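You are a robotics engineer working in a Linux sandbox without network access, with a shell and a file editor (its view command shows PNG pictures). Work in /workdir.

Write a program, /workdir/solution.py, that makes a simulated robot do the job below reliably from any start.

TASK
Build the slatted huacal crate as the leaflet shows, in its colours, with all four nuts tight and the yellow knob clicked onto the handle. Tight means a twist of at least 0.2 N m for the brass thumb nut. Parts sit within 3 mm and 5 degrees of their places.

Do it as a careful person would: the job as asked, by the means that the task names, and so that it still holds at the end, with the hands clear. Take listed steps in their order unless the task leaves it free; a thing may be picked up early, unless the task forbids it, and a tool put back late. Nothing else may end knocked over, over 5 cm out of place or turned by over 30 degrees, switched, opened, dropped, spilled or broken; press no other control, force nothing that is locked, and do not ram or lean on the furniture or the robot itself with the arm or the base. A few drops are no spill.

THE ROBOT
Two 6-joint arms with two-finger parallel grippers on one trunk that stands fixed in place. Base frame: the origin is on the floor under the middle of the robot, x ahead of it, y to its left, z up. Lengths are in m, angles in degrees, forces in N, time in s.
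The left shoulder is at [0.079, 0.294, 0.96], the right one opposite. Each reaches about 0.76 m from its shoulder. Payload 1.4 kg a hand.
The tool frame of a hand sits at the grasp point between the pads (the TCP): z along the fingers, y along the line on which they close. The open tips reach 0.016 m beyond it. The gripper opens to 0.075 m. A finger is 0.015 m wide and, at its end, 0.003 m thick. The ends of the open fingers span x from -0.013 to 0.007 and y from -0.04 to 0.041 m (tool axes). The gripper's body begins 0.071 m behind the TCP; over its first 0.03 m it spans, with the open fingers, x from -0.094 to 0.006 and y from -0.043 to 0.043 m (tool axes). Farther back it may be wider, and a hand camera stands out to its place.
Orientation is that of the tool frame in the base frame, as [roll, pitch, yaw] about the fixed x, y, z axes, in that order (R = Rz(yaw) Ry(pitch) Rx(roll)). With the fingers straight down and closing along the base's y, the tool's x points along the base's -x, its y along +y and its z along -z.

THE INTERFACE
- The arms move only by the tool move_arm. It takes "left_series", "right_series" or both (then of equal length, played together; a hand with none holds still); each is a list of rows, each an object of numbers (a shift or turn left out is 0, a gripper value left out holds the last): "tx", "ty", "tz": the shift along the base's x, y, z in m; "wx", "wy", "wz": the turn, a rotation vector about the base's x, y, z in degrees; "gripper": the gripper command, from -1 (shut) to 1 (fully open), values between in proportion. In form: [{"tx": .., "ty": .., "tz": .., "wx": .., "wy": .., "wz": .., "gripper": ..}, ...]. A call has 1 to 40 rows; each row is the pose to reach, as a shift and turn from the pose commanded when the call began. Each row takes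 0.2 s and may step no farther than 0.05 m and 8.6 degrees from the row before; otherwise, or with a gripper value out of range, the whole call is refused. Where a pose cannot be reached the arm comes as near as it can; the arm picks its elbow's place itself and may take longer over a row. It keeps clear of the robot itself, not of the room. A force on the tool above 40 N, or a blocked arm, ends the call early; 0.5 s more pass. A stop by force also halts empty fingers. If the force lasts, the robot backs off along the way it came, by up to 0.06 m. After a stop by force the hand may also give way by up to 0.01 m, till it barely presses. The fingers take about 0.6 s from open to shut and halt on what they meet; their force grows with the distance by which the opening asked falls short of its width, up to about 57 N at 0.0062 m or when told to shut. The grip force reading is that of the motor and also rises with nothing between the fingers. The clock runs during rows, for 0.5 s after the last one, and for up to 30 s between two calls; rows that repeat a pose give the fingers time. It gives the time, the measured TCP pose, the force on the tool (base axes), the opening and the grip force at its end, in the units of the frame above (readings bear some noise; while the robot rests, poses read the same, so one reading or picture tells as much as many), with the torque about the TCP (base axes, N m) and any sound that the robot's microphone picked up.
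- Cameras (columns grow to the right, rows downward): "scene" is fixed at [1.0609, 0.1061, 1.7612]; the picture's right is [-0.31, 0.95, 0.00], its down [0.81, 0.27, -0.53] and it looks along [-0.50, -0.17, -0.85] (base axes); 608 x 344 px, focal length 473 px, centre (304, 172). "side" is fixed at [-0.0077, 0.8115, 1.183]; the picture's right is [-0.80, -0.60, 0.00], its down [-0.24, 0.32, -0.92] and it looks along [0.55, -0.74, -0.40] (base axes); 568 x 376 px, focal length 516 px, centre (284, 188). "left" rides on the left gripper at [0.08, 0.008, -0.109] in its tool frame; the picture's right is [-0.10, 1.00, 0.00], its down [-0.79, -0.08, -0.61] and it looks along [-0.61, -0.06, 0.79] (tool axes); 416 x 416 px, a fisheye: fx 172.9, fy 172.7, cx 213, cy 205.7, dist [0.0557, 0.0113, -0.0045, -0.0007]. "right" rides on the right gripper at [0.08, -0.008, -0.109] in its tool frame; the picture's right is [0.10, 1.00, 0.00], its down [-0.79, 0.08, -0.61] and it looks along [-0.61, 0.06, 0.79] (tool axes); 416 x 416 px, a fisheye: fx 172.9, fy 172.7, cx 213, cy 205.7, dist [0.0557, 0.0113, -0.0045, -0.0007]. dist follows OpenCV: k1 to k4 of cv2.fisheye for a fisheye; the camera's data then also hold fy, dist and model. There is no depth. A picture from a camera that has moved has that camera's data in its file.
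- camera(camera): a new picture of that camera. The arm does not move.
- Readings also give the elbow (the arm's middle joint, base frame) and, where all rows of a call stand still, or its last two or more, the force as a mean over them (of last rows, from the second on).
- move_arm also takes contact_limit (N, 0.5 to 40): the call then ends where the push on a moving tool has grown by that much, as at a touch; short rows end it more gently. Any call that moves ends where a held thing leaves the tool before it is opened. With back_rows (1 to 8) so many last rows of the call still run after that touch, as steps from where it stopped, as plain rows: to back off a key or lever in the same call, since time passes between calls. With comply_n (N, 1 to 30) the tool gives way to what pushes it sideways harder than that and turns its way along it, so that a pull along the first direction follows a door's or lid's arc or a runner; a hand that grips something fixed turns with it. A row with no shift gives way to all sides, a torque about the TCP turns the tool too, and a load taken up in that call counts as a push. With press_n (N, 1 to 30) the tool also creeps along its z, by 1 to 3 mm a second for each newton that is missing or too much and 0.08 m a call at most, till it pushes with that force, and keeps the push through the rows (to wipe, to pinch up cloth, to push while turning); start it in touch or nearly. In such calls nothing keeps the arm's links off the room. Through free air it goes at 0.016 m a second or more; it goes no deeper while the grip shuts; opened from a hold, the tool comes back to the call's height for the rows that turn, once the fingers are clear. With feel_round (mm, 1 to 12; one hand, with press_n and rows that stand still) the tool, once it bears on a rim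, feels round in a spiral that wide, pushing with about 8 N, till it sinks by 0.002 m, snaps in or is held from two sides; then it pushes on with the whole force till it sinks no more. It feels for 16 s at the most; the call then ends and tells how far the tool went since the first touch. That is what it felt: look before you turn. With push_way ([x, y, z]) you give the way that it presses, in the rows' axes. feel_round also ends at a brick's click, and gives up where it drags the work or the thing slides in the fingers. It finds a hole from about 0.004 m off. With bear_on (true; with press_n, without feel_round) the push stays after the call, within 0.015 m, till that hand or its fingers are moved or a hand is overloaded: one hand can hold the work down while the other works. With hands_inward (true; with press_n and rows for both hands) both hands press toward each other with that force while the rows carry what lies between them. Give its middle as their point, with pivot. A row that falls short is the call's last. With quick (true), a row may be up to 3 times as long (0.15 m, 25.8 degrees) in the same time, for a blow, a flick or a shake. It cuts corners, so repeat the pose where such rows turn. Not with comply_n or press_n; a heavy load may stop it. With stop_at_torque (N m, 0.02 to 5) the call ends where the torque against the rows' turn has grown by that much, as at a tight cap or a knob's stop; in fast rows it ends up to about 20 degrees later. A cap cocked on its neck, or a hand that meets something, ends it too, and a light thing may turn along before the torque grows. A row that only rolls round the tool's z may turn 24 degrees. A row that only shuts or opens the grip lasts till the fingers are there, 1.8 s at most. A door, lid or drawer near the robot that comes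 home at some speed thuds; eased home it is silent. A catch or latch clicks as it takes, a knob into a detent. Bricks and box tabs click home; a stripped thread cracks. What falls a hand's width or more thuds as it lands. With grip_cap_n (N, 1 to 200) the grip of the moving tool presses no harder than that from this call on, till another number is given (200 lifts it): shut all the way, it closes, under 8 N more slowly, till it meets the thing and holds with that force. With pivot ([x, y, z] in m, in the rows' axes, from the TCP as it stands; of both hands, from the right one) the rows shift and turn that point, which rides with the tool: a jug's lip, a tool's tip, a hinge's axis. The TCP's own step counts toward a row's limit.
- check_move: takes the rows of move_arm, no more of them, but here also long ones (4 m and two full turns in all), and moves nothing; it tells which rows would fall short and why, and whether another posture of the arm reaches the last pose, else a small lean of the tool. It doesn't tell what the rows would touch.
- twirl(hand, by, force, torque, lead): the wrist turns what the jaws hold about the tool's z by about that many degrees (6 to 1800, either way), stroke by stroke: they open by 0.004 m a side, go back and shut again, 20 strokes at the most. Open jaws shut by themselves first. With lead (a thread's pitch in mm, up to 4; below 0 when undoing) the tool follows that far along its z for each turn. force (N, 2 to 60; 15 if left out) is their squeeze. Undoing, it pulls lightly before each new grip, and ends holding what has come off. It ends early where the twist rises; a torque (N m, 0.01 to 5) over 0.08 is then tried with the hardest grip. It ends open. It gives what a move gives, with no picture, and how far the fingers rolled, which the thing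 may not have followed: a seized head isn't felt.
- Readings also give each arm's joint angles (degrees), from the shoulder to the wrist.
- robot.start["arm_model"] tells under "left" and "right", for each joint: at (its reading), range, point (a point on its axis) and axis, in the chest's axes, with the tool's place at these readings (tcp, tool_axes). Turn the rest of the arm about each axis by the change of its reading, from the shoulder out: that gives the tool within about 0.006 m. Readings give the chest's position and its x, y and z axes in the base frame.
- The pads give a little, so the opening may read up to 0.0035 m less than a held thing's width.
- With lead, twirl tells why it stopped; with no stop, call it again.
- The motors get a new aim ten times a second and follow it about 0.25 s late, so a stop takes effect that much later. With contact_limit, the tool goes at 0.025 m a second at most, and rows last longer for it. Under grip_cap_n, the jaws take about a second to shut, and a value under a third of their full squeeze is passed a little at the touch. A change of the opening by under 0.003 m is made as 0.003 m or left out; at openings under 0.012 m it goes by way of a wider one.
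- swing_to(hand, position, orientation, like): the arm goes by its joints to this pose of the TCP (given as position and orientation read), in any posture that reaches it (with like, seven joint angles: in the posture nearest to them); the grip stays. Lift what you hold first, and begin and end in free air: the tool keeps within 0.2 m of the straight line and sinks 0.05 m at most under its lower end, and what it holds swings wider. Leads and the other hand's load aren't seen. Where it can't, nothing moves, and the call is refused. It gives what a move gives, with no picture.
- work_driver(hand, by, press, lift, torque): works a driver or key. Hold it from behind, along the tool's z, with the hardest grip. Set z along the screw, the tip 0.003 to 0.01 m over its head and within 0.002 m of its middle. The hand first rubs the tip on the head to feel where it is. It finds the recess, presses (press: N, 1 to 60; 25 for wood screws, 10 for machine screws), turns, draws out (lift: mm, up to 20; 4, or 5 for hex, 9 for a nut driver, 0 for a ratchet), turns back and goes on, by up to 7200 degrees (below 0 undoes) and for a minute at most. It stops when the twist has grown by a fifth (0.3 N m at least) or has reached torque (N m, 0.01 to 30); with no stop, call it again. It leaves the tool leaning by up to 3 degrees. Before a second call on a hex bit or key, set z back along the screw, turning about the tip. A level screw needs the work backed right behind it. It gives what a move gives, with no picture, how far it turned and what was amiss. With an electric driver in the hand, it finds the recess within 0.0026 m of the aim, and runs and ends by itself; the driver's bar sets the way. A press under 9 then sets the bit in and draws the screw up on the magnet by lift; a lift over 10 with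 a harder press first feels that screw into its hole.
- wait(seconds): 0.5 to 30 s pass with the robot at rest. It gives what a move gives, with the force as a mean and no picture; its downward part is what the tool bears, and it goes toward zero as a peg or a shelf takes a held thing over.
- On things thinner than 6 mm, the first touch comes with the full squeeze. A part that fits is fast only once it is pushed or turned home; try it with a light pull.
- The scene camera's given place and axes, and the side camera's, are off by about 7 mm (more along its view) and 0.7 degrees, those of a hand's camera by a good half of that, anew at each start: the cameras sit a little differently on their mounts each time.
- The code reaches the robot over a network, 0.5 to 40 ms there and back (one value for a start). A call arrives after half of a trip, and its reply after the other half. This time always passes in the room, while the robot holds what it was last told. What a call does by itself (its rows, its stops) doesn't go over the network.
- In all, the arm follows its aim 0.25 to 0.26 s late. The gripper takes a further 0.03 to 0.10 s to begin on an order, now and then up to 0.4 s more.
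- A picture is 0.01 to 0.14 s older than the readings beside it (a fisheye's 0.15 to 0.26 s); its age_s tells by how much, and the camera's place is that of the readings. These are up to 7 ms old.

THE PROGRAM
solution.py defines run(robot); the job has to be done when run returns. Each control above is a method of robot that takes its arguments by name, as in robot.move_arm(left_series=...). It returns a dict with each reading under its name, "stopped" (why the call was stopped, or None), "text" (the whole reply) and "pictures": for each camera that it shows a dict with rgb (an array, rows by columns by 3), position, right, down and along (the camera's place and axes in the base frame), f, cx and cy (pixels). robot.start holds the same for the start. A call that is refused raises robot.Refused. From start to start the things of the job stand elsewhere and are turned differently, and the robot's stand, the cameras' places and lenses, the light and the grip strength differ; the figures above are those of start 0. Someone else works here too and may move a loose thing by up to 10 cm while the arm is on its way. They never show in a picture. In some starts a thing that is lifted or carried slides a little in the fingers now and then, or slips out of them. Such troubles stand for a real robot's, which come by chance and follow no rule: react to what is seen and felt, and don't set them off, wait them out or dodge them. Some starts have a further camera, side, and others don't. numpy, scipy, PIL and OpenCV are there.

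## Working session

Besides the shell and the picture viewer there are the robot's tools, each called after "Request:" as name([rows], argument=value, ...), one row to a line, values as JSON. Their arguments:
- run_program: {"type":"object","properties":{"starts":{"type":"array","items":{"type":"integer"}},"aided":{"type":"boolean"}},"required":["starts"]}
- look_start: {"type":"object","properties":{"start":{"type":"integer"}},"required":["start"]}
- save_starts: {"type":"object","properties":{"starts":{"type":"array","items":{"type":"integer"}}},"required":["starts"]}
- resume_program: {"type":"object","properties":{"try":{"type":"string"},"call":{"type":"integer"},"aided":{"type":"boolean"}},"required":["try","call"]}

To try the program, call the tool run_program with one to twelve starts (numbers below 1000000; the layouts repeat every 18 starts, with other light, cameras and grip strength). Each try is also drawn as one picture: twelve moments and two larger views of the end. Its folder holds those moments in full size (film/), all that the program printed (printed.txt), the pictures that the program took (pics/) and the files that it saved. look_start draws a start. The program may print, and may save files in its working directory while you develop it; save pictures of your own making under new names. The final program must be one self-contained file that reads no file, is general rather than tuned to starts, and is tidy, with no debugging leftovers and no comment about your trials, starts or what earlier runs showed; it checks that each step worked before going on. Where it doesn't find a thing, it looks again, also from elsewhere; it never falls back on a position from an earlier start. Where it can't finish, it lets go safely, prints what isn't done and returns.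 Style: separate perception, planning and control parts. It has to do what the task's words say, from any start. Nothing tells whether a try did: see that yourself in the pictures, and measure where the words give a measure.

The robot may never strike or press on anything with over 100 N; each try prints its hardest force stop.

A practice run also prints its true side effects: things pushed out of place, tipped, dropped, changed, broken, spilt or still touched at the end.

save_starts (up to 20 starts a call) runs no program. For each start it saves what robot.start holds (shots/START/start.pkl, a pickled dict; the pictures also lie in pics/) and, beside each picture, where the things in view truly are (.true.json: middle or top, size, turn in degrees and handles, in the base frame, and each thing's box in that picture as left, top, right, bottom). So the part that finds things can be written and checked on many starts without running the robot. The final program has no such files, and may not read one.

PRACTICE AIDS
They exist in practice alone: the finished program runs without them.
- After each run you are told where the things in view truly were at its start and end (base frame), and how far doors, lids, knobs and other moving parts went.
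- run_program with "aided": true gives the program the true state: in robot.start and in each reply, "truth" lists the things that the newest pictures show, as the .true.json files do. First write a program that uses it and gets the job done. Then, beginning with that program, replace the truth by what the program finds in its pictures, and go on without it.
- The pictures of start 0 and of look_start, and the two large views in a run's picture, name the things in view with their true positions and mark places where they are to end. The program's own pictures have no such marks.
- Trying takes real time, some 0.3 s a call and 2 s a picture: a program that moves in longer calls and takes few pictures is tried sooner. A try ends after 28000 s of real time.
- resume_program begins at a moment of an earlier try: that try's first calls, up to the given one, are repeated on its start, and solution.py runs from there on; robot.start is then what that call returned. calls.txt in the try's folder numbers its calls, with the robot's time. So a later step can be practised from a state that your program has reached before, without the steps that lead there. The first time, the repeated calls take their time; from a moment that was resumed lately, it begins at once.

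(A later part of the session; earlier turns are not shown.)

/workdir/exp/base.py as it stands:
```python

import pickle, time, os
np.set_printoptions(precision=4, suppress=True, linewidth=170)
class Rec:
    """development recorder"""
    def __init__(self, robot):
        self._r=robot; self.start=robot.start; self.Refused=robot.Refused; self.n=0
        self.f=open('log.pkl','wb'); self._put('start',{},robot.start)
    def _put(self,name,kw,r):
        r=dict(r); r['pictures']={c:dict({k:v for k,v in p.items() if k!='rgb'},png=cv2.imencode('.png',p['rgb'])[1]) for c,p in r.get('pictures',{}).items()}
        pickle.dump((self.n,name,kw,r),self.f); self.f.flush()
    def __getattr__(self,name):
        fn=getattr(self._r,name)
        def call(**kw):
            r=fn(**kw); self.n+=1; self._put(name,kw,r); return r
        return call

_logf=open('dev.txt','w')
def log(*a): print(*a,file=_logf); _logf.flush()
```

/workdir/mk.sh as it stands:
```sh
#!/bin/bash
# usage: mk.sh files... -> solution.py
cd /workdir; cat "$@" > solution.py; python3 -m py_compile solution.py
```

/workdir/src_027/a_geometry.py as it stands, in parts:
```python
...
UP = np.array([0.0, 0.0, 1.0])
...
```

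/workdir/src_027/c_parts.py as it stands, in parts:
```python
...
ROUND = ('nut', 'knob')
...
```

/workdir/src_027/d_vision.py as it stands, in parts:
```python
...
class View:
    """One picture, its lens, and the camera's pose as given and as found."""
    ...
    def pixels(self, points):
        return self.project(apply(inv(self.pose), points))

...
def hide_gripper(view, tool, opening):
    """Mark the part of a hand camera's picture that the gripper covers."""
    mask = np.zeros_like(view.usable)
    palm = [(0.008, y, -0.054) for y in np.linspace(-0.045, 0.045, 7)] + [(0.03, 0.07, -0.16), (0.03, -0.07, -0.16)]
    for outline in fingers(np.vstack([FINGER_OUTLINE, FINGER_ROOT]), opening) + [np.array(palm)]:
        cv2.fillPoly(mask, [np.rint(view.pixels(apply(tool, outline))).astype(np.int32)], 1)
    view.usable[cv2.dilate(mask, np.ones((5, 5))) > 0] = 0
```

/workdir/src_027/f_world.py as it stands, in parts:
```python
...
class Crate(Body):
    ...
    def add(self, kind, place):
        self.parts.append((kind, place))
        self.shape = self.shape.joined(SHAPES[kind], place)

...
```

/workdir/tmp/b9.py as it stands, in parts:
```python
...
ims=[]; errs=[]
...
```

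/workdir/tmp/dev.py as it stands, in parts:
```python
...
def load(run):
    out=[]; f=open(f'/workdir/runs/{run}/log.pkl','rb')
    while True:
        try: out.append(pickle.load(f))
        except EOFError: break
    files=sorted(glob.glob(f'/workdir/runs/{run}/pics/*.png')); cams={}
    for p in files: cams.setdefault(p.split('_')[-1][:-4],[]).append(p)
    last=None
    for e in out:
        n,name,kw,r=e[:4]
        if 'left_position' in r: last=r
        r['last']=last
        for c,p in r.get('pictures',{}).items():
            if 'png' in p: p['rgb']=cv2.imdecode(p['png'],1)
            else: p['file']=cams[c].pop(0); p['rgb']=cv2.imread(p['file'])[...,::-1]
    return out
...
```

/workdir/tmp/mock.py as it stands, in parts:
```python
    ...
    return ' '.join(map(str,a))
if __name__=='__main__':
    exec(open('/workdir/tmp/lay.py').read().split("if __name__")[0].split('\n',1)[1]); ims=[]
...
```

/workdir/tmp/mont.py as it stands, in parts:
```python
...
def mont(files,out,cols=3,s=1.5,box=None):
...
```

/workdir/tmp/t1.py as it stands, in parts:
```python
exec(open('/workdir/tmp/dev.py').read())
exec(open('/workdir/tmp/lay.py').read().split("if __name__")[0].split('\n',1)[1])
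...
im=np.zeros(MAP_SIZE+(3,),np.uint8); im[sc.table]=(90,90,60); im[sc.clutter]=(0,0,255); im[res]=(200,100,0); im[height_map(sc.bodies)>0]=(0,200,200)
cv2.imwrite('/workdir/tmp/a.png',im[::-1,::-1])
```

Request:
run_program(starts=[0,1,2,3,5,7,9,10,12,13,16,17], aided=true)

```text
start 0: the program ran to its end; ended at 260 s after 208 calls; force stops 0; side effects: none; picture: runs/028_start0/film.png
truly, at the start (base frame, m): huacal floor middle [0.626, -0.023, 0.803], turned 158.0 degrees; short slat middle [0.557, -0.194, 0.747], turned -10.0 degrees; short slat middle [0.665, -0.287, 0.747], turned 3.0 degrees; red slat middle [0.585, 0.278, 0.747], turned 2.0 degrees; red slat middle [0.565, 0.115, 0.747], turned 0.0 degrees; short slat middle [0.679, -0.33, 0.747], turned 180.0 degrees; short slat middle [0.6, -0.374, 0.747], turned 0.0 degrees; white slat middle [0.579, 0.165, 0.747], turned 3.0 degrees; white slat middle [0.55, 0.326, 0.747], turned -1.0 degrees; short slat middle [0.423, -0.298, 0.747], turned 178.0 degrees; short slat middle [0.523, -0.511, 0.747], turned 34.0 degrees; green slat middle [0.562, 0.407, 0.747], turned 3.0 degrees; green slat middle [0.565, 0.221, 0.747], turned 0.0 degrees; blue handle end middle [0.374, -0.446, 0.773], turned -76.0 degrees; blue handle end middle [0.595, -0.601, 0.773], turned 1.0 degrees; wooden handle rod middle [0.413, -0.071, 0.758], turned 168.0 degrees
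truly, at the end (base frame, m): huacal floor middle [0.626, -0.023, 0.803], turned 158.0 degrees; short slat middle [0.557, -0.194, 0.747], turned -10.0 degrees; short slat middle [0.665, -0.287, 0.747], turned 3.0 degrees; red slat middle [0.585, 0.278, 0.747], turned 2.0 degrees; red slat middle [0.565, 0.115, 0.747], turned 0.0 degrees; short slat middle [0.679, -0.33, 0.747], turned 180.0 degrees; short slat middle [0.6, -0.374, 0.747], turned 0.0 degrees; white slat middle [0.579, 0.165, 0.747], turned 3.0 degrees; white slat middle [0.369, 0.466, 0.747], turned 14.0 degrees; short slat middle [0.436, -0.257, 0.747], turned 173.0 degrees; short slat middle [0.525, -0.514, 0.747], turned 35.0 degrees; green slat middle [0.562, 0.407, 0.747], turned 3.0 degrees; green slat middle [0.565, 0.221, 0.747], turned 0.0 degrees; blue handle end middle [0.461, -0.453, 0.773], turned -36.0 degrees; blue handle end middle [0.489, -0.118, 0.782], turned 25.0 degrees; wooden handle rod middle [0.412, -0.071, 0.758], turned 168.0 degrees
Not done: layer 1 of the slats, layer 2 of the slats, layer 3 of the slats, layer 4 of the slats, layer 5 of the slats, layer 6 of the slats, layer 7 of the slats, setting the nuts on, tightening the nuts, the handle rod, the knob.
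calls 207

start 1: the program ran to its end; ended at 273 s after 208 calls; force stops 0; side effects: none; picture: runs/028_start1/film.png
truly, at the start (base frame, m): huacal floor middle [0.43, -0.036, 0.803], turned -88.0 degrees; short slat middle [0.547, -0.049, 0.747], turned 89.0 degrees; short slat middle [0.527, -0.292, 0.747], turned -6.0 degrees; red slat middle [0.596, 0.294, 0.747], turned -1.0 degrees; red slat middle [0.511, 0.118, 0.747], turned -179.0 degrees; short slat middle [0.515, -0.205, 0.747], turned -24.0 degrees; short slat middle [0.558, -0.47, 0.747], turned 23.0 degrees; white slat middle [0.241, -0.002, 0.747], turned 87.0 degrees; white slat middle [0.346, 0.318, 0.747], turned 7.0 degrees; short slat middle [0.303, -0.457, 0.747], turned -104.0 degrees; short slat middle [0.542, -0.593, 0.747], turned 32.0 degrees; green slat middle [0.515, 0.412, 0.747], turned 4.0 degrees; green slat middle [0.413, 0.236, 0.747], turned -1.0 degrees; blue handle end middle [0.276, -0.273, 0.773], turned 146.0 degrees; blue handle end middle [0.381, -0.306, 0.773], turned -83.0 degrees; wooden handle rod middle [0.309, -0.051, 0.758], turned -180.0 degrees
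truly, at the end (base frame, m): huacal floor middle [0.43, -0.036, 0.803], turned -88.0 degrees; short slat middle [0.547, -0.049, 0.747], turned 89.0 degrees; short slat middle [0.527, -0.292, 0.747], turned -6.0 degrees; red slat middle [0.596, 0.294, 0.747], turned -1.0 degrees; red slat middle [0.511, 0.118, 0.747], turned -179.0 degrees; short slat middle [0.515, -0.205, 0.747], turned -24.0 degrees; short slat middle [0.558, -0.47, 0.747], turned 23.0 degrees; white slat middle [0.305, -0.36, 0.747], turned -38.0 degrees; white slat middle [0.346, 0.318, 0.747], turned 7.0 degrees; short slat middle [0.322, -0.532, 0.751], turned -23.0 degrees; short slat middle [0.542, -0.593, 0.747], turned 32.0 degrees; green slat middle [0.515, 0.412, 0.747], turned 4.0 degrees; green slat middle [0.413, 0.236, 0.747], turned -1.0 degrees; blue handle end middle [0.439, -0.375, 0.75], turned 80.0 degrees; blue handle end middle [0.375, -0.304, 0.773], turned -91.0 degrees; wooden handle rod middle [0.309, -0.051, 0.758], turned 180.0 degrees
Not done: layer 1 of the slats, layer 2 of the slats, layer 3 of the slats, layer 4 of the slats, layer 5 of the slats, layer 6 of the slats, layer 7 of the slats, setting the nuts on, tightening the nuts, the handle rod, the knob.
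calls 207

start 2: the program ran to its end; ended at 286 s after 213 calls; force stops 0; side effects: none; picture: runs/028_start2/film.png
truly, at the start (base frame, m): huacal floor middle [0.482, -0.116, 0.803], turned -91.0 degrees; short slat middle [0.32, -0.347, 0.747], turned 114.0 degrees; short slat middle [0.651, -0.305, 0.747], turned 12.0 degrees; red slat middle [0.495, 0.195, 0.747], turned 9.0 degrees; red slat middle [0.577, 0.044, 0.747], turned 175.0 degrees; short slat middle [0.563, -0.402, 0.747], turned 155.0 degrees; short slat middle [0.484, -0.619, 0.747], turned 96.0 degrees; white slat middle [0.546, 0.126, 0.747], turned -7.0 degrees; white slat middle [0.529, 0.252, 0.747], turned 2.0 degrees; short slat middle [0.635, -0.617, 0.747], turned -176.0 degrees; short slat middle [0.65, -0.493, 0.747], turned -170.0 degrees; green slat middle [0.571, 0.331, 0.747], turned -19.0 degrees; green slat middle [0.293, 0.158, 0.747], turned 92.0 degrees; blue handle end middle [0.339, -0.476, 0.773], turned 170.0 degrees; blue handle end middle [0.432, -0.331, 0.773], turned -84.0 degrees; wooden handle rod middle [0.362, -0.116, 0.758], turned 175.0 degrees
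truly, at the end (base frame, m): huacal floor middle [0.482, -0.116, 0.803], turned -91.0 degrees; short slat middle [0.364, -0.32, 0.747], turned 164.0 degrees; short slat middle [0.652, -0.304, 0.747], turned 12.0 degrees; red slat middle [0.382, 0.082, 0.751], turned -53.0 degrees; red slat middle [0.577, 0.044, 0.747], turned 175.0 degrees; short slat middle [0.565, -0.402, 0.747], turned 155.0 degrees; short slat middle [0.485, -0.619, 0.747], turned 94.0 degrees; white slat middle [0.546, 0.126, 0.747], turned -7.0 degrees; white slat middle [0.529, 0.252, 0.747], turned 2.0 degrees; short slat middle [0.635, -0.617, 0.747], turned -176.0 degrees; short slat middle [0.65, -0.493, 0.747], turned -170.0 degrees; green slat middle [0.571, 0.331, 0.747], turned -19.0 degrees; green slat middle [0.293, 0.158, 0.747], turned 92.0 degrees; blue handle end middle [0.541, -0.322, 0.75], turned -116.0 degrees; blue handle end middle [0.407, -0.596, 0.773], turned -131.0 degrees; wooden handle rod middle [0.362, -0.116, 0.758], turned 175.0 degrees
Not done: layer 1 of the slats, layer 2 of the slats, layer 3 of the slats, layer 4 of the slats, layer 5 of the slats, layer 6 of the slats, layer 7 of the slats, setting the nuts on, tightening the nuts, the handle rod, the knob.
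calls 212

start 3: the program ran to its end; ended at 265 s after 208 calls; force stops 0; side effects: none; picture: runs/028_start3/film.png
truly, at the start (base frame, m): huacal floor middle [0.47, 0.098, 0.803], turned -93.0 degrees; short slat middle [0.606, 0.126, 0.747], turned -80.0 degrees; short slat middle [0.563, -0.045, 0.747], turned 177.0 degrees; red slat middle [0.536, 0.447, 0.747], turned -15.0 degrees; red slat middle [0.619, 0.3, 0.747], turned 7.0 degrees; short slat middle [0.501, -0.11, 0.747], turned 166.0 degrees; short slat middle [0.524, -0.175, 0.747], turned -7.0 degrees; white slat middle [0.246, 0.254, 0.747], turned 82.0 degrees; white slat middle [0.565, 0.625, 0.747], turned -13.0 degrees; short slat middle [0.479, -0.226, 0.747], turned 0.0 degrees; short slat middle [0.503, -0.387, 0.747], turned -123.0 degrees; green slat middle [0.478, 0.537, 0.747], turned 1.0 degrees; green slat middle [0.472, 0.373, 0.747], turned 0.0 degrees; blue handle end middle [0.351, -0.366, 0.773], turned 31.0 degrees; blue handle end middle [0.311, -0.095, 0.773], turned -94.0 degrees; wooden handle rod middle [0.325, 0.178, 0.758], turned 174.0 degrees
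truly, at the end (base frame, m): huacal floor middle [0.47, 0.098, 0.803], turned -93.0 degrees; short slat middle [0.606, 0.126, 0.747], turned -80.0 degrees; short slat middle [0.563, -0.045, 0.747], turned 177.0 degrees; red slat middle [0.536, 0.447, 0.747], turned -15.0 degrees; red slat middle [0.619, 0.3, 0.747], turned 7.0 degrees; short slat middle [0.501, -0.11, 0.747], turned 166.0 degrees; short slat middle [0.524, -0.175, 0.747], turned -7.0 degrees; white slat middle [0.326, 0.573, 0.751], turned -132.0 degrees; white slat middle [0.565, 0.625, 0.747], turned -13.0 degrees; short slat middle [0.487, -0.263, 0.747], turned 5.0 degrees; short slat middle [0.503, -0.387, 0.747], turned -123.0 degrees; green slat middle [0.478, 0.539, 0.747], turned 0.0 degrees; green slat middle [0.472, 0.373, 0.747], turned 0.0 degrees; blue handle end middle [0.332, -0.423, 0.773], turned -24.0 degrees; blue handle end middle [0.288, -0.079, 0.75], turned -144.0 degrees; wooden handle rod middle [0.325, 0.178, 0.758], turned 174.0 degrees
Not done: layer 1 of the slats, layer 2 of the slats, layer 3 of the slats, layer 4 of the slats, layer 5 of the slats, layer 6 of the slats, layer 7 of the slats, setting the nuts on, tightening the nuts, the handle rod, the knob.
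calls 207

start 5: the program ran to its end; ended at 264 s after 214 calls; force stops 0; side effects: none; picture: runs/028_start5/film.png
truly, at the start (base frame, m): huacal floor middle [0.507, -0.003, 0.803], turned -88.0 degrees; short slat middle [0.544, -0.148, 0.747], turned 3.0 degrees; short slat middle [0.524, -0.22, 0.747], turned 2.0 degrees; red slat middle [0.507, 0.352, 0.747], turned 8.0 degrees; red slat middle [0.502, 0.158, 0.747], turned 177.0 degrees; short slat middle [0.584, -0.315, 0.747], turned -19.0 degrees; short slat middle [0.587, -0.385, 0.747], turned 176.0 degrees; white slat middle [0.515, 0.221, 0.747], turned 5.0 degrees; white slat middle [0.298, 0.423, 0.747], turned 95.0 degrees; short slat middle [0.383, -0.469, 0.747], turned -67.0 degrees; short slat middle [0.551, -0.45, 0.747], turned 7.0 degrees; green slat middle [0.5, 0.443, 0.747], turned -5.0 degrees; green slat middle [0.51, 0.272, 0.747], turned 1.0 degrees; blue handle end middle [0.353, -0.309, 0.773], turned 160.0 degrees; blue handle end middle [0.295, -0.152, 0.773], turned -91.0 degrees; wooden handle rod middle [0.393, -0.006, 0.758], turned -180.0 degrees
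truly, at the end (base frame, m): huacal floor middle [0.507, -0.003, 0.803], turned -88.0 degrees; short slat middle [0.544, -0.148, 0.747], turned 3.0 degrees; short slat middle [0.524, -0.22, 0.747], turned 2.0 degrees; red slat middle [0.507, 0.352, 0.747], turned 8.0 degrees; red slat middle [0.502, 0.158, 0.747], turned 177.0 degrees; short slat middle [0.584, -0.315, 0.747], turned -19.0 degrees; short slat middle [0.587, -0.385, 0.747], turned 176.0 degrees; white slat middle [0.515, 0.221, 0.747], turned 5.0 degrees; white slat middle [0.323, 0.408, 0.747], turned 3.0 degrees; short slat middle [0.451, -0.563, 0.747], turned -23.0 degrees; short slat middle [0.551, -0.45, 0.747], turned 7.0 degrees; green slat middle [0.5, 0.444, 0.747], turned -6.0 degrees; green slat middle [0.51, 0.272, 0.747], turned 1.0 degrees; blue handle end middle [0.399, -0.357, 0.75], turned 175.0 degrees; blue handle end middle [0.345, -0.197, 0.773], turned -154.0 degrees; wooden handle rod middle [0.393, -0.006, 0.758], turned -180.0 degrees
Not done: layer 1 of the slats, layer 2 of the slats, layer 3 of the slats, layer 4 of the slats, layer 5 of the slats, layer 6 of the slats, layer 7 of the slats, setting the nuts on, tightening the nuts, the handle rod, the knob.
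calls 213

start 7: the program ran to its end; ended at 265 s after 209 calls; force stops 0; side effects: none; picture: runs/028_start7/film.png
truly, at the start (base frame, m): huacal floor middle [0.572, -0.05, 0.803], turned -148.0 degrees; short slat middle [0.631, -0.232, 0.747], turned 4.0 degrees; short slat middle [0.453, -0.219, 0.747], turned 171.0 degrees; red slat middle [0.573, 0.232, 0.747], turned -1.0 degrees; red slat middle [0.608, 0.115, 0.747], turned 4.0 degrees; short slat middle [0.532, -0.318, 0.747], turned -15.0 degrees; short slat middle [0.486, -0.577, 0.747], turned 7.0 degrees; white slat middle [0.398, 0.166, 0.747], turned -3.0 degrees; white slat middle [0.641, 0.326, 0.747], turned -6.0 degrees; short slat middle [0.584, -0.39, 0.747], turned -176.0 degrees; short slat middle [0.592, -0.47, 0.747], turned -18.0 degrees; green slat middle [0.368, 0.375, 0.747], turned 97.0 degrees; green slat middle [0.531, 0.48, 0.747], turned -27.0 degrees; blue handle end middle [0.335, -0.514, 0.773], turned 127.0 degrees; blue handle end middle [0.324, -0.338, 0.773], turned -98.0 degrees; wooden handle rod middle [0.359, -0.051, 0.758], turned -180.0 degrees
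truly, at the end (base frame, m): huacal floor middle [0.572, -0.05, 0.803], turned -148.0 degrees; short slat middle [0.631, -0.232, 0.747], turned 4.0 degrees; short slat middle [0.298, -0.616, 0.747], turned 149.0 degrees; red slat middle [0.573, 0.232, 0.747], turned -1.0 degrees; red slat middle [0.608, 0.115, 0.747], turned 4.0 degrees; short slat middle [0.532, -0.318, 0.747], turned -15.0 degrees; short slat middle [0.486, -0.577, 0.747], turned 7.0 degrees; white slat middle [0.358, 0.182, 0.751], turned -20.0 degrees; white slat middle [0.646, 0.322, 0.747], turned -3.0 degrees; short slat middle [0.584, -0.39, 0.747], turned -176.0 degrees; short slat middle [0.592, -0.47, 0.747], turned -18.0 degrees; green slat middle [0.368, 0.375, 0.747], turned 97.0 degrees; green slat middle [0.532, 0.482, 0.747], turned -28.0 degrees; blue handle end middle [0.326, -0.51, 0.773], turned 128.0 degrees; blue handle end middle [0.332, -0.325, 0.75], turned -3.0 degrees; wooden handle rod middle [0.359, -0.051, 0.758], turned 180.0 degrees
Not done: layer 1 of the slats, layer 2 of the slats, layer 3 of the slats, layer 4 of the slats, layer 5 of the slats, layer 6 of the slats, layer 7 of the slats, setting the nuts on, tightening the nuts, the handle rod, the knob.
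calls 208

start 9: the program ran to its end; ended at 283 s after 211 calls; force stops 0; side effects: none; picture: runs/028_start9/film.png
truly, at the start (base frame, m): huacal floor middle [0.537, -0.002, 0.803], turned 43.0 degrees; short slat middle [0.549, -0.172, 0.747], turned -2.0 degrees; short slat middle [0.554, -0.23, 0.747], turned -2.0 degrees; red slat middle [0.584, 0.317, 0.747], turned 4.0 degrees; red slat middle [0.529, 0.166, 0.747], turned -3.0 degrees; short slat middle [0.557, -0.28, 0.747], turned -3.0 degrees; short slat middle [0.537, -0.329, 0.747], turned 5.0 degrees; white slat middle [0.515, 0.218, 0.747], turned 0.0 degrees; white slat middle [0.545, 0.419, 0.747], turned 5.0 degrees; short slat middle [0.659, -0.413, 0.747], turned -176.0 degrees; short slat middle [0.478, -0.403, 0.747], turned -15.0 degrees; green slat middle [0.572, 0.52, 0.747], turned 162.0 degrees; green slat middle [0.537, 0.265, 0.747], turned 2.0 degrees; blue handle end middle [0.413, -0.257, 0.773], turned -105.0 degrees; blue handle end middle [0.346, -0.216, 0.773], turned 98.0 degrees; wooden handle rod middle [0.356, 0.092, 0.758], turned -172.0 degrees
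truly, at the end (base frame, m): huacal floor middle [0.537, -0.002, 0.803], turned 43.0 degrees; short slat middle [0.549, -0.172, 0.747], turned -2.0 degrees; short slat middle [0.554, -0.23, 0.747], turned -2.0 degrees; red slat middle [0.585, 0.316, 0.747], turned 5.0 degrees; red slat middle [0.529, 0.166, 0.747], turned -3.0 degrees; short slat middle [0.557, -0.28, 0.747], turned -3.0 degrees; short slat middle [0.537, -0.329, 0.747], turned 5.0 degrees; white slat middle [0.293, -0.09, 0.747], turned -44.0 degrees; white slat middle [0.545, 0.419, 0.747], turned 5.0 degrees; short slat middle [0.659, -0.413, 0.747], turned -176.0 degrees; short slat middle [0.506, -0.435, 0.747], turned -27.0 degrees; green slat middle [0.572, 0.52, 0.747], turned 162.0 degrees; green slat middle [0.537, 0.265, 0.747], turned 2.0 degrees; blue handle end middle [0.36, -0.241, 0.75], turned 174.0 degrees; blue handle end middle [0.371, -0.524, 0.773], turned -59.0 degrees; wooden handle rod middle [0.356, 0.092, 0.758], turned -172.0 degrees
Not done: layer 1 of the slats, layer 2 of the slats, layer 3 of the slats, layer 4 of the slats, layer 5 of the slats, layer 6 of the slats, layer 7 of the slats, setting the nuts on, tightening the nuts, the handle rod, the knob.
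calls 210

start 10: the program ran to its end; ended at 264 s after 210 calls; force stops 0; side effects: none; picture: runs/028_start10/film.png
truly, at the start (base frame, m): huacal floor middle [0.485, 0.043, 0.803], turned -172.0 degrees; short slat middle [0.537, -0.123, 0.747], turned -4.0 degrees; short slat middle [0.544, -0.169, 0.747], turned 2.0 degrees; red slat middle [0.268, 0.395, 0.747], turned -96.0 degrees; red slat middle [0.487, 0.208, 0.747], turned -7.0 degrees; short slat middle [0.522, -0.22, 0.747], turned 4.0 degrees; short slat middle [0.548, -0.297, 0.747], turned 173.0 degrees; white slat middle [0.426, 0.266, 0.747], turned -3.0 degrees; white slat middle [0.473, 0.409, 0.747], turned -8.0 degrees; short slat middle [0.301, -0.437, 0.747], turned 16.0 degrees; short slat middle [0.663, -0.381, 0.747], turned -3.0 degrees; green slat middle [0.477, 0.579, 0.747], turned 127.0 degrees; green slat middle [0.426, 0.328, 0.747], turned -7.0 degrees; blue handle end middle [0.342, -0.188, 0.773], turned 131.0 degrees; blue handle end middle [0.305, -0.319, 0.773], turned 148.0 degrees; wooden handle rod middle [0.311, 0.098, 0.758], turned -177.0 degrees
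truly, at the end (base frame, m): huacal floor middle [0.485, 0.043, 0.803], turned -172.0 degrees; short slat middle [0.537, -0.123, 0.747], turned -4.0 degrees; short slat middle [0.544, -0.169, 0.747], turned 2.0 degrees; red slat middle [0.292, 0.533, 0.747], turned -143.0 degrees; red slat middle [0.487, 0.208, 0.747], turned -7.0 degrees; short slat middle [0.522, -0.22, 0.747], turned 4.0 degrees; short slat middle [0.548, -0.297, 0.747], turned 173.0 degrees; white slat middle [0.426, 0.266, 0.747], turned -3.0 degrees; white slat middle [0.473, 0.409, 0.747], turned -8.0 degrees; short slat middle [0.34, -0.519, 0.747], turned -18.0 degrees; short slat middle [0.663, -0.381, 0.747], turned -3.0 degrees; green slat middle [0.477, 0.579, 0.747], turned 127.0 degrees; green slat middle [0.426, 0.328, 0.747], turned -7.0 degrees; blue handle end middle [0.346, -0.187, 0.773], turned 179.0 degrees; blue handle end middle [0.299, -0.38, 0.75], turned 176.0 degrees; wooden handle rod middle [0.311, 0.098, 0.758], turned -177.0 degrees
Not done: layer 1 of the slats, layer 2 of the slats, layer 3 of the slats, layer 4 of the slats, layer 5 of the slats, layer 6 of the slats, layer 7 of the slats, setting the nuts on, tightening the nuts, the handle rod, the knob.
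calls 209

start 12: the program ran to its end; ended at 274 s after 213 calls; force stops 0; side effects: none; picture: runs/028_start12/film.png
truly, at the start (base frame, m): huacal floor middle [0.56, 0.05, 0.803], turned -90.0 degrees; short slat middle [0.677, 0.12, 0.747], turned 92.0 degrees; short slat middle [0.61, -0.132, 0.747], turned -20.0 degrees; red slat middle [0.599, 0.38, 0.747], turned 2.0 degrees; red slat middle [0.45, 0.214, 0.747], turned 6.0 degrees; short slat middle [0.374, -0.293, 0.747], turned 63.0 degrees; short slat middle [0.346, -0.026, 0.747], turned 104.0 degrees; white slat middle [0.548, 0.27, 0.747], turned 4.0 degrees; white slat middle [0.588, 0.432, 0.747], turned 3.0 degrees; short slat middle [0.691, -0.312, 0.747], turned -19.0 degrees; short slat middle [0.552, -0.389, 0.747], turned -12.0 degrees; green slat middle [0.465, 0.581, 0.747], turned 17.0 degrees; green slat middle [0.522, 0.327, 0.747], turned 6.0 degrees; blue handle end middle [0.468, -0.499, 0.773], turned -47.0 degrees; blue handle end middle [0.466, -0.238, 0.773], turned 86.0 degrees; wooden handle rod middle [0.422, 0.0, 0.758], turned 176.0 degrees
truly, at the end (base frame, m): huacal floor middle [0.561, 0.049, 0.803], turned -90.0 degrees; short slat middle [0.677, 0.12, 0.747], turned 92.0 degrees; short slat middle [0.61, -0.132, 0.747], turned -20.0 degrees; red slat middle [0.599, 0.38, 0.747], turned 2.0 degrees; red slat middle [0.391, 0.268, 0.747], turned -33.0 degrees; short slat middle [0.374, -0.293, 0.747], turned 63.0 degrees; short slat middle [0.366, 0.119, 0.763], turned 150.0 degrees; white slat middle [0.548, 0.27, 0.747], turned 4.0 degrees; white slat middle [0.588, 0.432, 0.747], turned 3.0 degrees; short slat middle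 [0.691, -0.312, 0.747], turned -19.0 degrees; short slat middle [0.552, -0.389, 0.747], turned -12.0 degrees; green slat middle [0.465, 0.581, 0.747], turned 17.0 degrees; green slat middle [0.522, 0.327, 0.747], turned 6.0 degrees; blue handle end middle [0.409, -0.455, 0.773], turned -36.0 degrees; blue handle end middle [0.544, -0.241, 0.773], turned -1.0 degrees; wooden handle rod middle [0.423, -0.001, 0.758], turned 175.0 degrees
Not done: layer 1 of the slats, layer 2 of the slats, layer 3 of the slats, layer 4 of the slats, layer 5 of the slats, layer 6 of the slats, layer 7 of the slats, setting the nuts on, tightening the nuts, the handle rod, the knob.
calls 212

start 13: the program ran to its end; ended at 259 s after 209 calls; force stops 0; side effects: none; picture: runs/028_start13/film.png
truly, at the start (base frame, m): huacal floor middle [0.52, -0.04, 0.803], turned -90.0 degrees; short slat middle [0.544, -0.184, 0.747], turned 3.0 degrees; short slat middle [0.489, -0.348, 0.747], turned -16.0 degrees; red slat middle [0.515, 0.274, 0.747], turned 0.0 degrees; red slat middle [0.568, 0.112, 0.747], turned 1.0 degrees; short slat middle [0.538, -0.429, 0.747], turned -179.0 degrees; short slat middle [0.519, -0.275, 0.747], turned 171.0 degrees; white slat middle [0.52, 0.167, 0.747], turned -3.0 degrees; white slat middle [0.582, 0.337, 0.747], turned 166.0 degrees; short slat middle [0.586, -0.553, 0.747], turned 164.0 degrees; short slat middle [0.523, -0.473, 0.747], turned 1.0 degrees; green slat middle [0.549, 0.477, 0.747], turned 144.0 degrees; green slat middle [0.418, 0.218, 0.747], turned -179.0 degrees; blue handle end middle [0.325, -0.402, 0.773], turned 76.0 degrees; blue handle end middle [0.311, -0.164, 0.773], turned 74.0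 degrees; wooden handle rod middle [0.394, -0.133, 0.758], turned -172.0 degrees
truly, at the end (base frame, m): huacal floor middle [0.52, -0.04, 0.803], turned -90.0 degrees; short slat middle [0.544, -0.184, 0.747], turned 3.0 degrees; short slat middle [0.334, -0.274, 0.747], turned 2.0 degrees; red slat middle [0.462, 0.452, 0.754], turned -6.0 degrees; red slat middle [0.568, 0.112, 0.747], turned 1.0 degrees; short slat middle [0.538, -0.429, 0.747], turned -179.0 degrees; short slat middle [0.519, -0.275, 0.747], turned 171.0 degrees; white slat middle [0.52, 0.167, 0.747], turned -3.0 degrees; white slat middle [0.582, 0.337, 0.747], turned 166.0 degrees; short slat middle [0.586, -0.553, 0.747], turned 164.0 degrees; short slat middle [0.523, -0.473, 0.747], turned 1.0 degrees; green slat middle [0.549, 0.477, 0.747], turned 144.0 degrees; green slat middle [0.418, 0.218, 0.747], turned -179.0 degrees; blue handle end middle [0.369, -0.393, 0.75], turned 156.0 degrees; blue handle end middle [0.347, 0.075, 0.773], turned 47.0 degrees; wooden handle rod middle [0.394, -0.133, 0.758], turned -172.0 degrees
Not done: layer 1 of the slats, layer 2 of the slats, layer 3 of the slats, layer 4 of the slats, layer 5 of the slats, layer 6 of the slats, layer 7 of the slats, setting the nuts on, tightening the nuts, the handle rod, the knob.
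calls 208

start 16: the program ran to its end; ended at 273 s after 206 calls; force stops 0; side effects: none; picture: runs/028_start16/film.png
truly, at the start (base frame, m): huacal floor middle [0.536, 0.087, 0.803], turned 36.0 degrees; short slat middle [0.295, -0.118, 0.747], turned 69.0 degrees; short slat middle [0.557, -0.164, 0.747], turned 7.0 degrees; red slat middle [0.513, 0.423, 0.747], turned 2.0 degrees; red slat middle [0.576, 0.268, 0.747], turned 173.0 degrees; short slat middle [0.639, -0.424, 0.747], turned 44.0 degrees; short slat middle [0.569, -0.223, 0.747], turned -5.0 degrees; white slat middle [0.515, 0.318, 0.747], turned 0.0 degrees; white slat middle [0.515, 0.477, 0.747], turned 0.0 degrees; short slat middle [0.571, -0.271, 0.747], turned 0.0 degrees; short slat middle [0.58, -0.318, 0.747], turned 5.0 degrees; green slat middle [0.529, 0.613, 0.747], turned -161.0 degrees; green slat middle [0.492, 0.36, 0.747], turned -2.0 degrees; blue handle end middle [0.402, -0.12, 0.773], turned -121.0 degrees; blue handle end middle [0.421, -0.346, 0.773], turned 96.0 degrees; wooden handle rod middle [0.341, 0.207, 0.758], turned -177.0 degrees
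truly, at the end (base frame, m): huacal floor middle [0.536, 0.087, 0.803], turned 36.0 degrees; short slat middle [0.335, -0.021, 0.747], turned 36.0 degrees; short slat middle [0.557, -0.164, 0.747], turned 7.0 degrees; red slat middle [0.453, 0.199, 0.758], turned -17.0 degrees; red slat middle [0.576, 0.268, 0.747], turned 173.0 degrees; short slat middle [0.639, -0.424, 0.747], turned 44.0 degrees; short slat middle [0.569, -0.223, 0.747], turned -5.0 degrees; white slat middle [0.515, 0.318, 0.747], turned 0.0 degrees; white slat middle [0.515, 0.477, 0.747], turned 0.0 degrees; short slat middle [0.571, -0.271, 0.747], turned 0.0 degrees; short slat middle [0.58, -0.318, 0.747], turned 5.0 degrees; green slat middle [0.529, 0.613, 0.747], turned -161.0 degrees; green slat middle [0.492, 0.36, 0.747], turned -2.0 degrees; blue handle end middle [0.402, -0.176, 0.773], turned -171.0 degrees; blue handle end middle [0.356, -0.459, 0.75], turned 156.0 degrees; wooden handle rod middle [0.341, 0.207, 0.758], turned -177.0 degrees
Not done: layer 1 of the slats, layer 2 of the slats, layer 3 of the slats, layer 4 of the slats, layer 5 of the slats, layer 6 of the slats, layer 7 of the slats, setting the nuts on, tightening the nuts, the handle rod, the knob.
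calls 205

start 17: the program ran to its end; ended at 267 s after 210 calls; force stops 0; side effects: none; picture: runs/028_start17/film.png
truly, at the start (base frame, m): huacal floor middle [0.536, -0.055, 0.803], turned -42.0 degrees; short slat middle [0.533, -0.211, 0.747], turned 3.0 degrees; short slat middle [0.561, -0.282, 0.747], turned -5.0 degrees; red slat middle [0.458, 0.266, 0.747], turned 0.0 degrees; red slat middle [0.553, 0.112, 0.747], turned 1.0 degrees; short slat middle [0.552, -0.436, 0.747], turned 171.0 degrees; short slat middle [0.634, -0.377, 0.747], turned 2.0 degrees; white slat middle [0.502, 0.163, 0.747], turned -3.0 degrees; white slat middle [0.454, 0.311, 0.747], turned 0.0 degrees; short slat middle [0.537, -0.553, 0.747], turned -116.0 degrees; short slat middle [0.311, -0.444, 0.747], turned -74.0 degrees; green slat middle [0.441, 0.496, 0.747], turned 141.0 degrees; green slat middle [0.505, 0.217, 0.747], turned 2.0 degrees; blue handle end middle [0.336, -0.261, 0.773], turned 66.0 degrees; blue handle end middle [0.436, -0.329, 0.773], turned -83.0 degrees; wooden handle rod middle [0.363, 0.031, 0.758], turned -179.0 degrees
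truly, at the end (base frame, m): huacal floor middle [0.536, -0.055, 0.803], turned -42.0 degrees; short slat middle [0.533, -0.211, 0.747], turned 3.0 degrees; short slat middle [0.561, -0.282, 0.747], turned -5.0 degrees; red slat middle [0.458, 0.266, 0.747], turned 0.0 degrees; red slat middle [0.553, 0.112, 0.747], turned 1.0 degrees; short slat middle [0.552, -0.436, 0.747], turned 171.0 degrees; short slat middle [0.634, -0.377, 0.747], turned 2.0 degrees; white slat middle [0.502, 0.163, 0.747], turned -3.0 degrees; white slat middle [0.321, 0.392, 0.747], turned 11.0 degrees; short slat middle [0.537, -0.553, 0.747], turned -116.0 degrees; short slat middle [0.318, -0.48, 0.751], turned -30.0 degrees; green slat middle [0.452, 0.503, 0.747], turned 135.0 degrees; green slat middle [0.505, 0.217, 0.747], turned 2.0 degrees; blue handle end middle [0.333, -0.162, 0.75], turned 13.0 degrees; blue handle end middle [0.425, -0.307, 0.75], turned -19.0 degrees; wooden handle rod middle [0.363, 0.031, 0.758], turned -179.0 degrees
Not done: layer 1 of the slats, layer 2 of the slats, layer 3 of the slats, layer 4 of the slats, layer 5 of the slats, layer 6 of the slats, layer 7 of the slats, setting the nuts on, tightening the nuts, the handle rod, the knob.
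calls 209
```

```bash
cd /workdir; cat > tmp/dr.py <<'E'
exec(open('/workdir/tmp/dev.py').read())
def drops():
    if os.path.exists('/workdir/tmp/drops_all.pkl'): return pickle.load(open('/workdir/tmp/drops_all.pkl','rb'))
    out=[]
    for d in sorted(glob.glob('/workdir/runs/028_start*'),key=lambda d:int(d.split('start')[-1])):
        L={e[0]:e for e in load(os.path.basename(d))}; k=-1
        for e in pickle.load(open(d+'/drops.pkl','rb')):
            k+=e['tag']=='far'; e['id']='%s.%d'%(d.split('start')[-1],k); e['pic']={a:b for a,b in L[e['n']][3]['pictures'][e['side']].items() if a!='png'}; out.append(e)
    pickle.dump(out,open('/workdir/tmp/drops_all.pkl','wb')); return out
def vw(e):
    v=View(e['pic']); v.pose=e['pose'].copy(); hide_gripper(v,e['tool'],e['opening']); return v
def crop(e,v,r,s):
    u=np.rint(v.pixels(e['p']+0.008*UP)).astype(int); im=np.pad(np.clip(v.rgb,0,255).astype(np.uint8),((r,r),(r,r),(0,0)))[u[1]:u[1]+2*r,u[0]:u[0]+2*r,::-1]
    im=cv2.resize(im,None,fx=s,fy=s,interpolation=cv2.INTER_CUBIC); cv2.putText(im,e['id'],(2,11),0,.4,(0,255,255),1); return im,u-r
if __name__=='__main__':
    D=drops(); seen=set(); ims=[]
    for kind in('nut','knob'):
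      for e in D:
        if e['kind']==kind and e['tag']=='near' and e['id'] not in seen: seen.add(e['id']); ims.append(crop(e,vw(e),26,2.6)[0])
    print(len(ims),sum(e['tag']=='far' and e['kind'] in ROUND for e in D)); mont(ims,'/workdir/tmp/a.png',9,1)
E
python tmp/dr.py
```

```text
46 47
```

View /workdir/tmp/a.png

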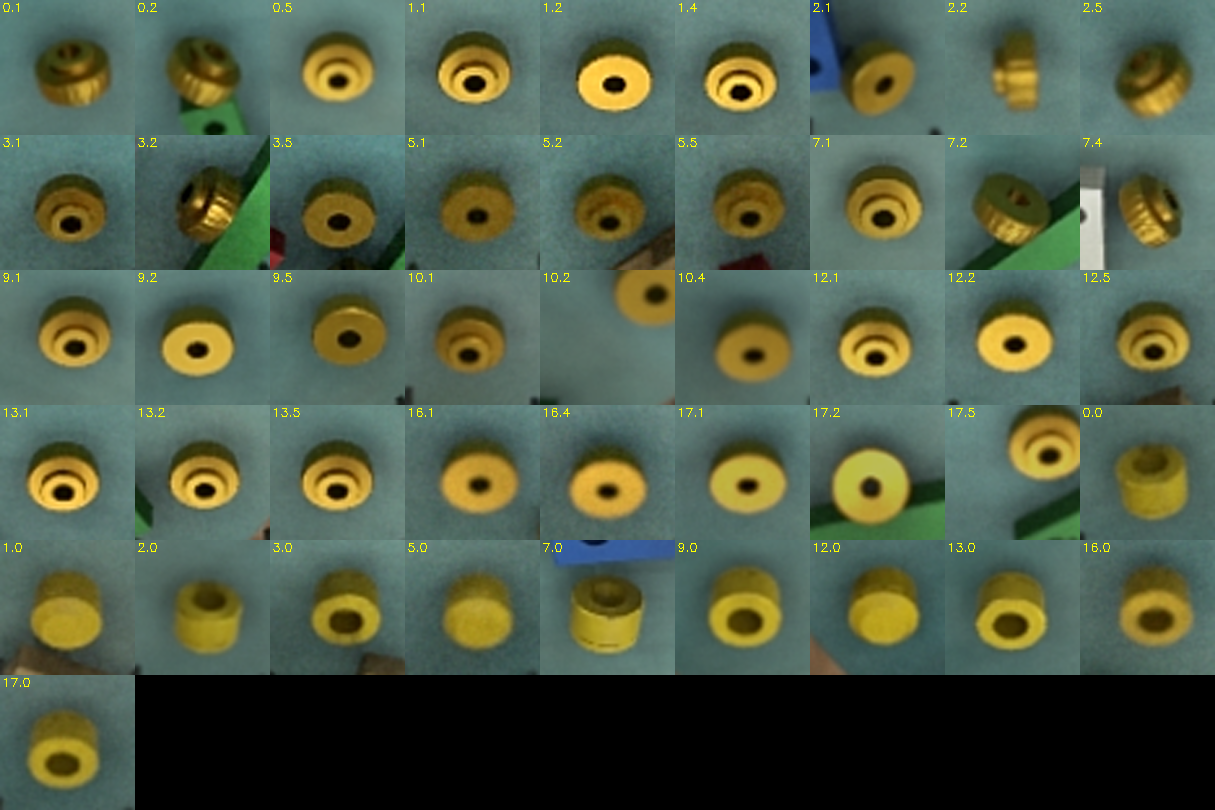

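```bash
cd /workdir; ls; wc -l src/*.py; cat bld.sh; ls exp tmp | head -150
```

```text
__pycache__
bench
bld.sh
exp
mk.sh
pics
runs
shots
solution.py
src
src_023
src_027
start0
tmp
tools_view.py
   102 src/a_geometry.py
    98 src/b_kinematics.py
   170 src/c_parts.py
   364 src/d_vision.py
   219 src/e_detect.py
   323 src/f_world.py
   439 src/g_plan.py
   157 src/h_control.py
   496 src/i_skills.py
   303 src/j_job.py
  2671 total
#!/bin/bash
cd /workdir; ./mk.sh src/[a-j]_*.py exp/base.py exp/run2.py exp/${1:-e13}.py
exp:
base.py
crude.py
e1.py
e10.py
e11.py
e12.py
e13.py
e14.py
e15.py
e2.py
e3.py
e4.py
e5.py
e6.py
e7.py
e8.py
e9.py
run.py
run2.py
simple.py

tmp:
a.png
b.png
b1.py
b10.py
b11.py
b12.py
b13.py
b14.py
b15.py
b2.py
b2.sh
b3.py
b4.py
b5.py
b6.py
b7.py
b8.py
b9.py
ba0.pkl
ba0.py
ba1.pkl
ba1.py
bench.py
c.png
calls.py
cl.py
dev.py
dr.py
drops_all.pkl
e1poses.pkl
ed.py
err.py
f1.py
f2.py
fake.py
h1.py
h2.py
heard.py
jl.py
k.py
k2.py
k3.py
keys.py
lay.py
layouts.png
lg.py
ls.py
m1.txt
m2.txt
mem.py
mock.py
mon.txt
mont.py
n1.py
n2.py
n3.py
n4.py
o1.txt
o2.txt
p1.py
pics.py
r1.py
r2.py
r3.py
rect.py
rep027.txt
replay.py
replay_m.py
rt.py
s1.py
scene0.png
scene1.png
scenes.pkl
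side0.png
side1.png
t1.py
t10.py
t2.py
t3.py
t4.py
t5.py
t6.py
t7.py
t8.py
t9.py
tab.py
thr.sh
tr.py
v1.py
v2.py
v3.py
v4.py
v5.py
w1.py
w2.py
w3.py
z2.py
zoom.py
```

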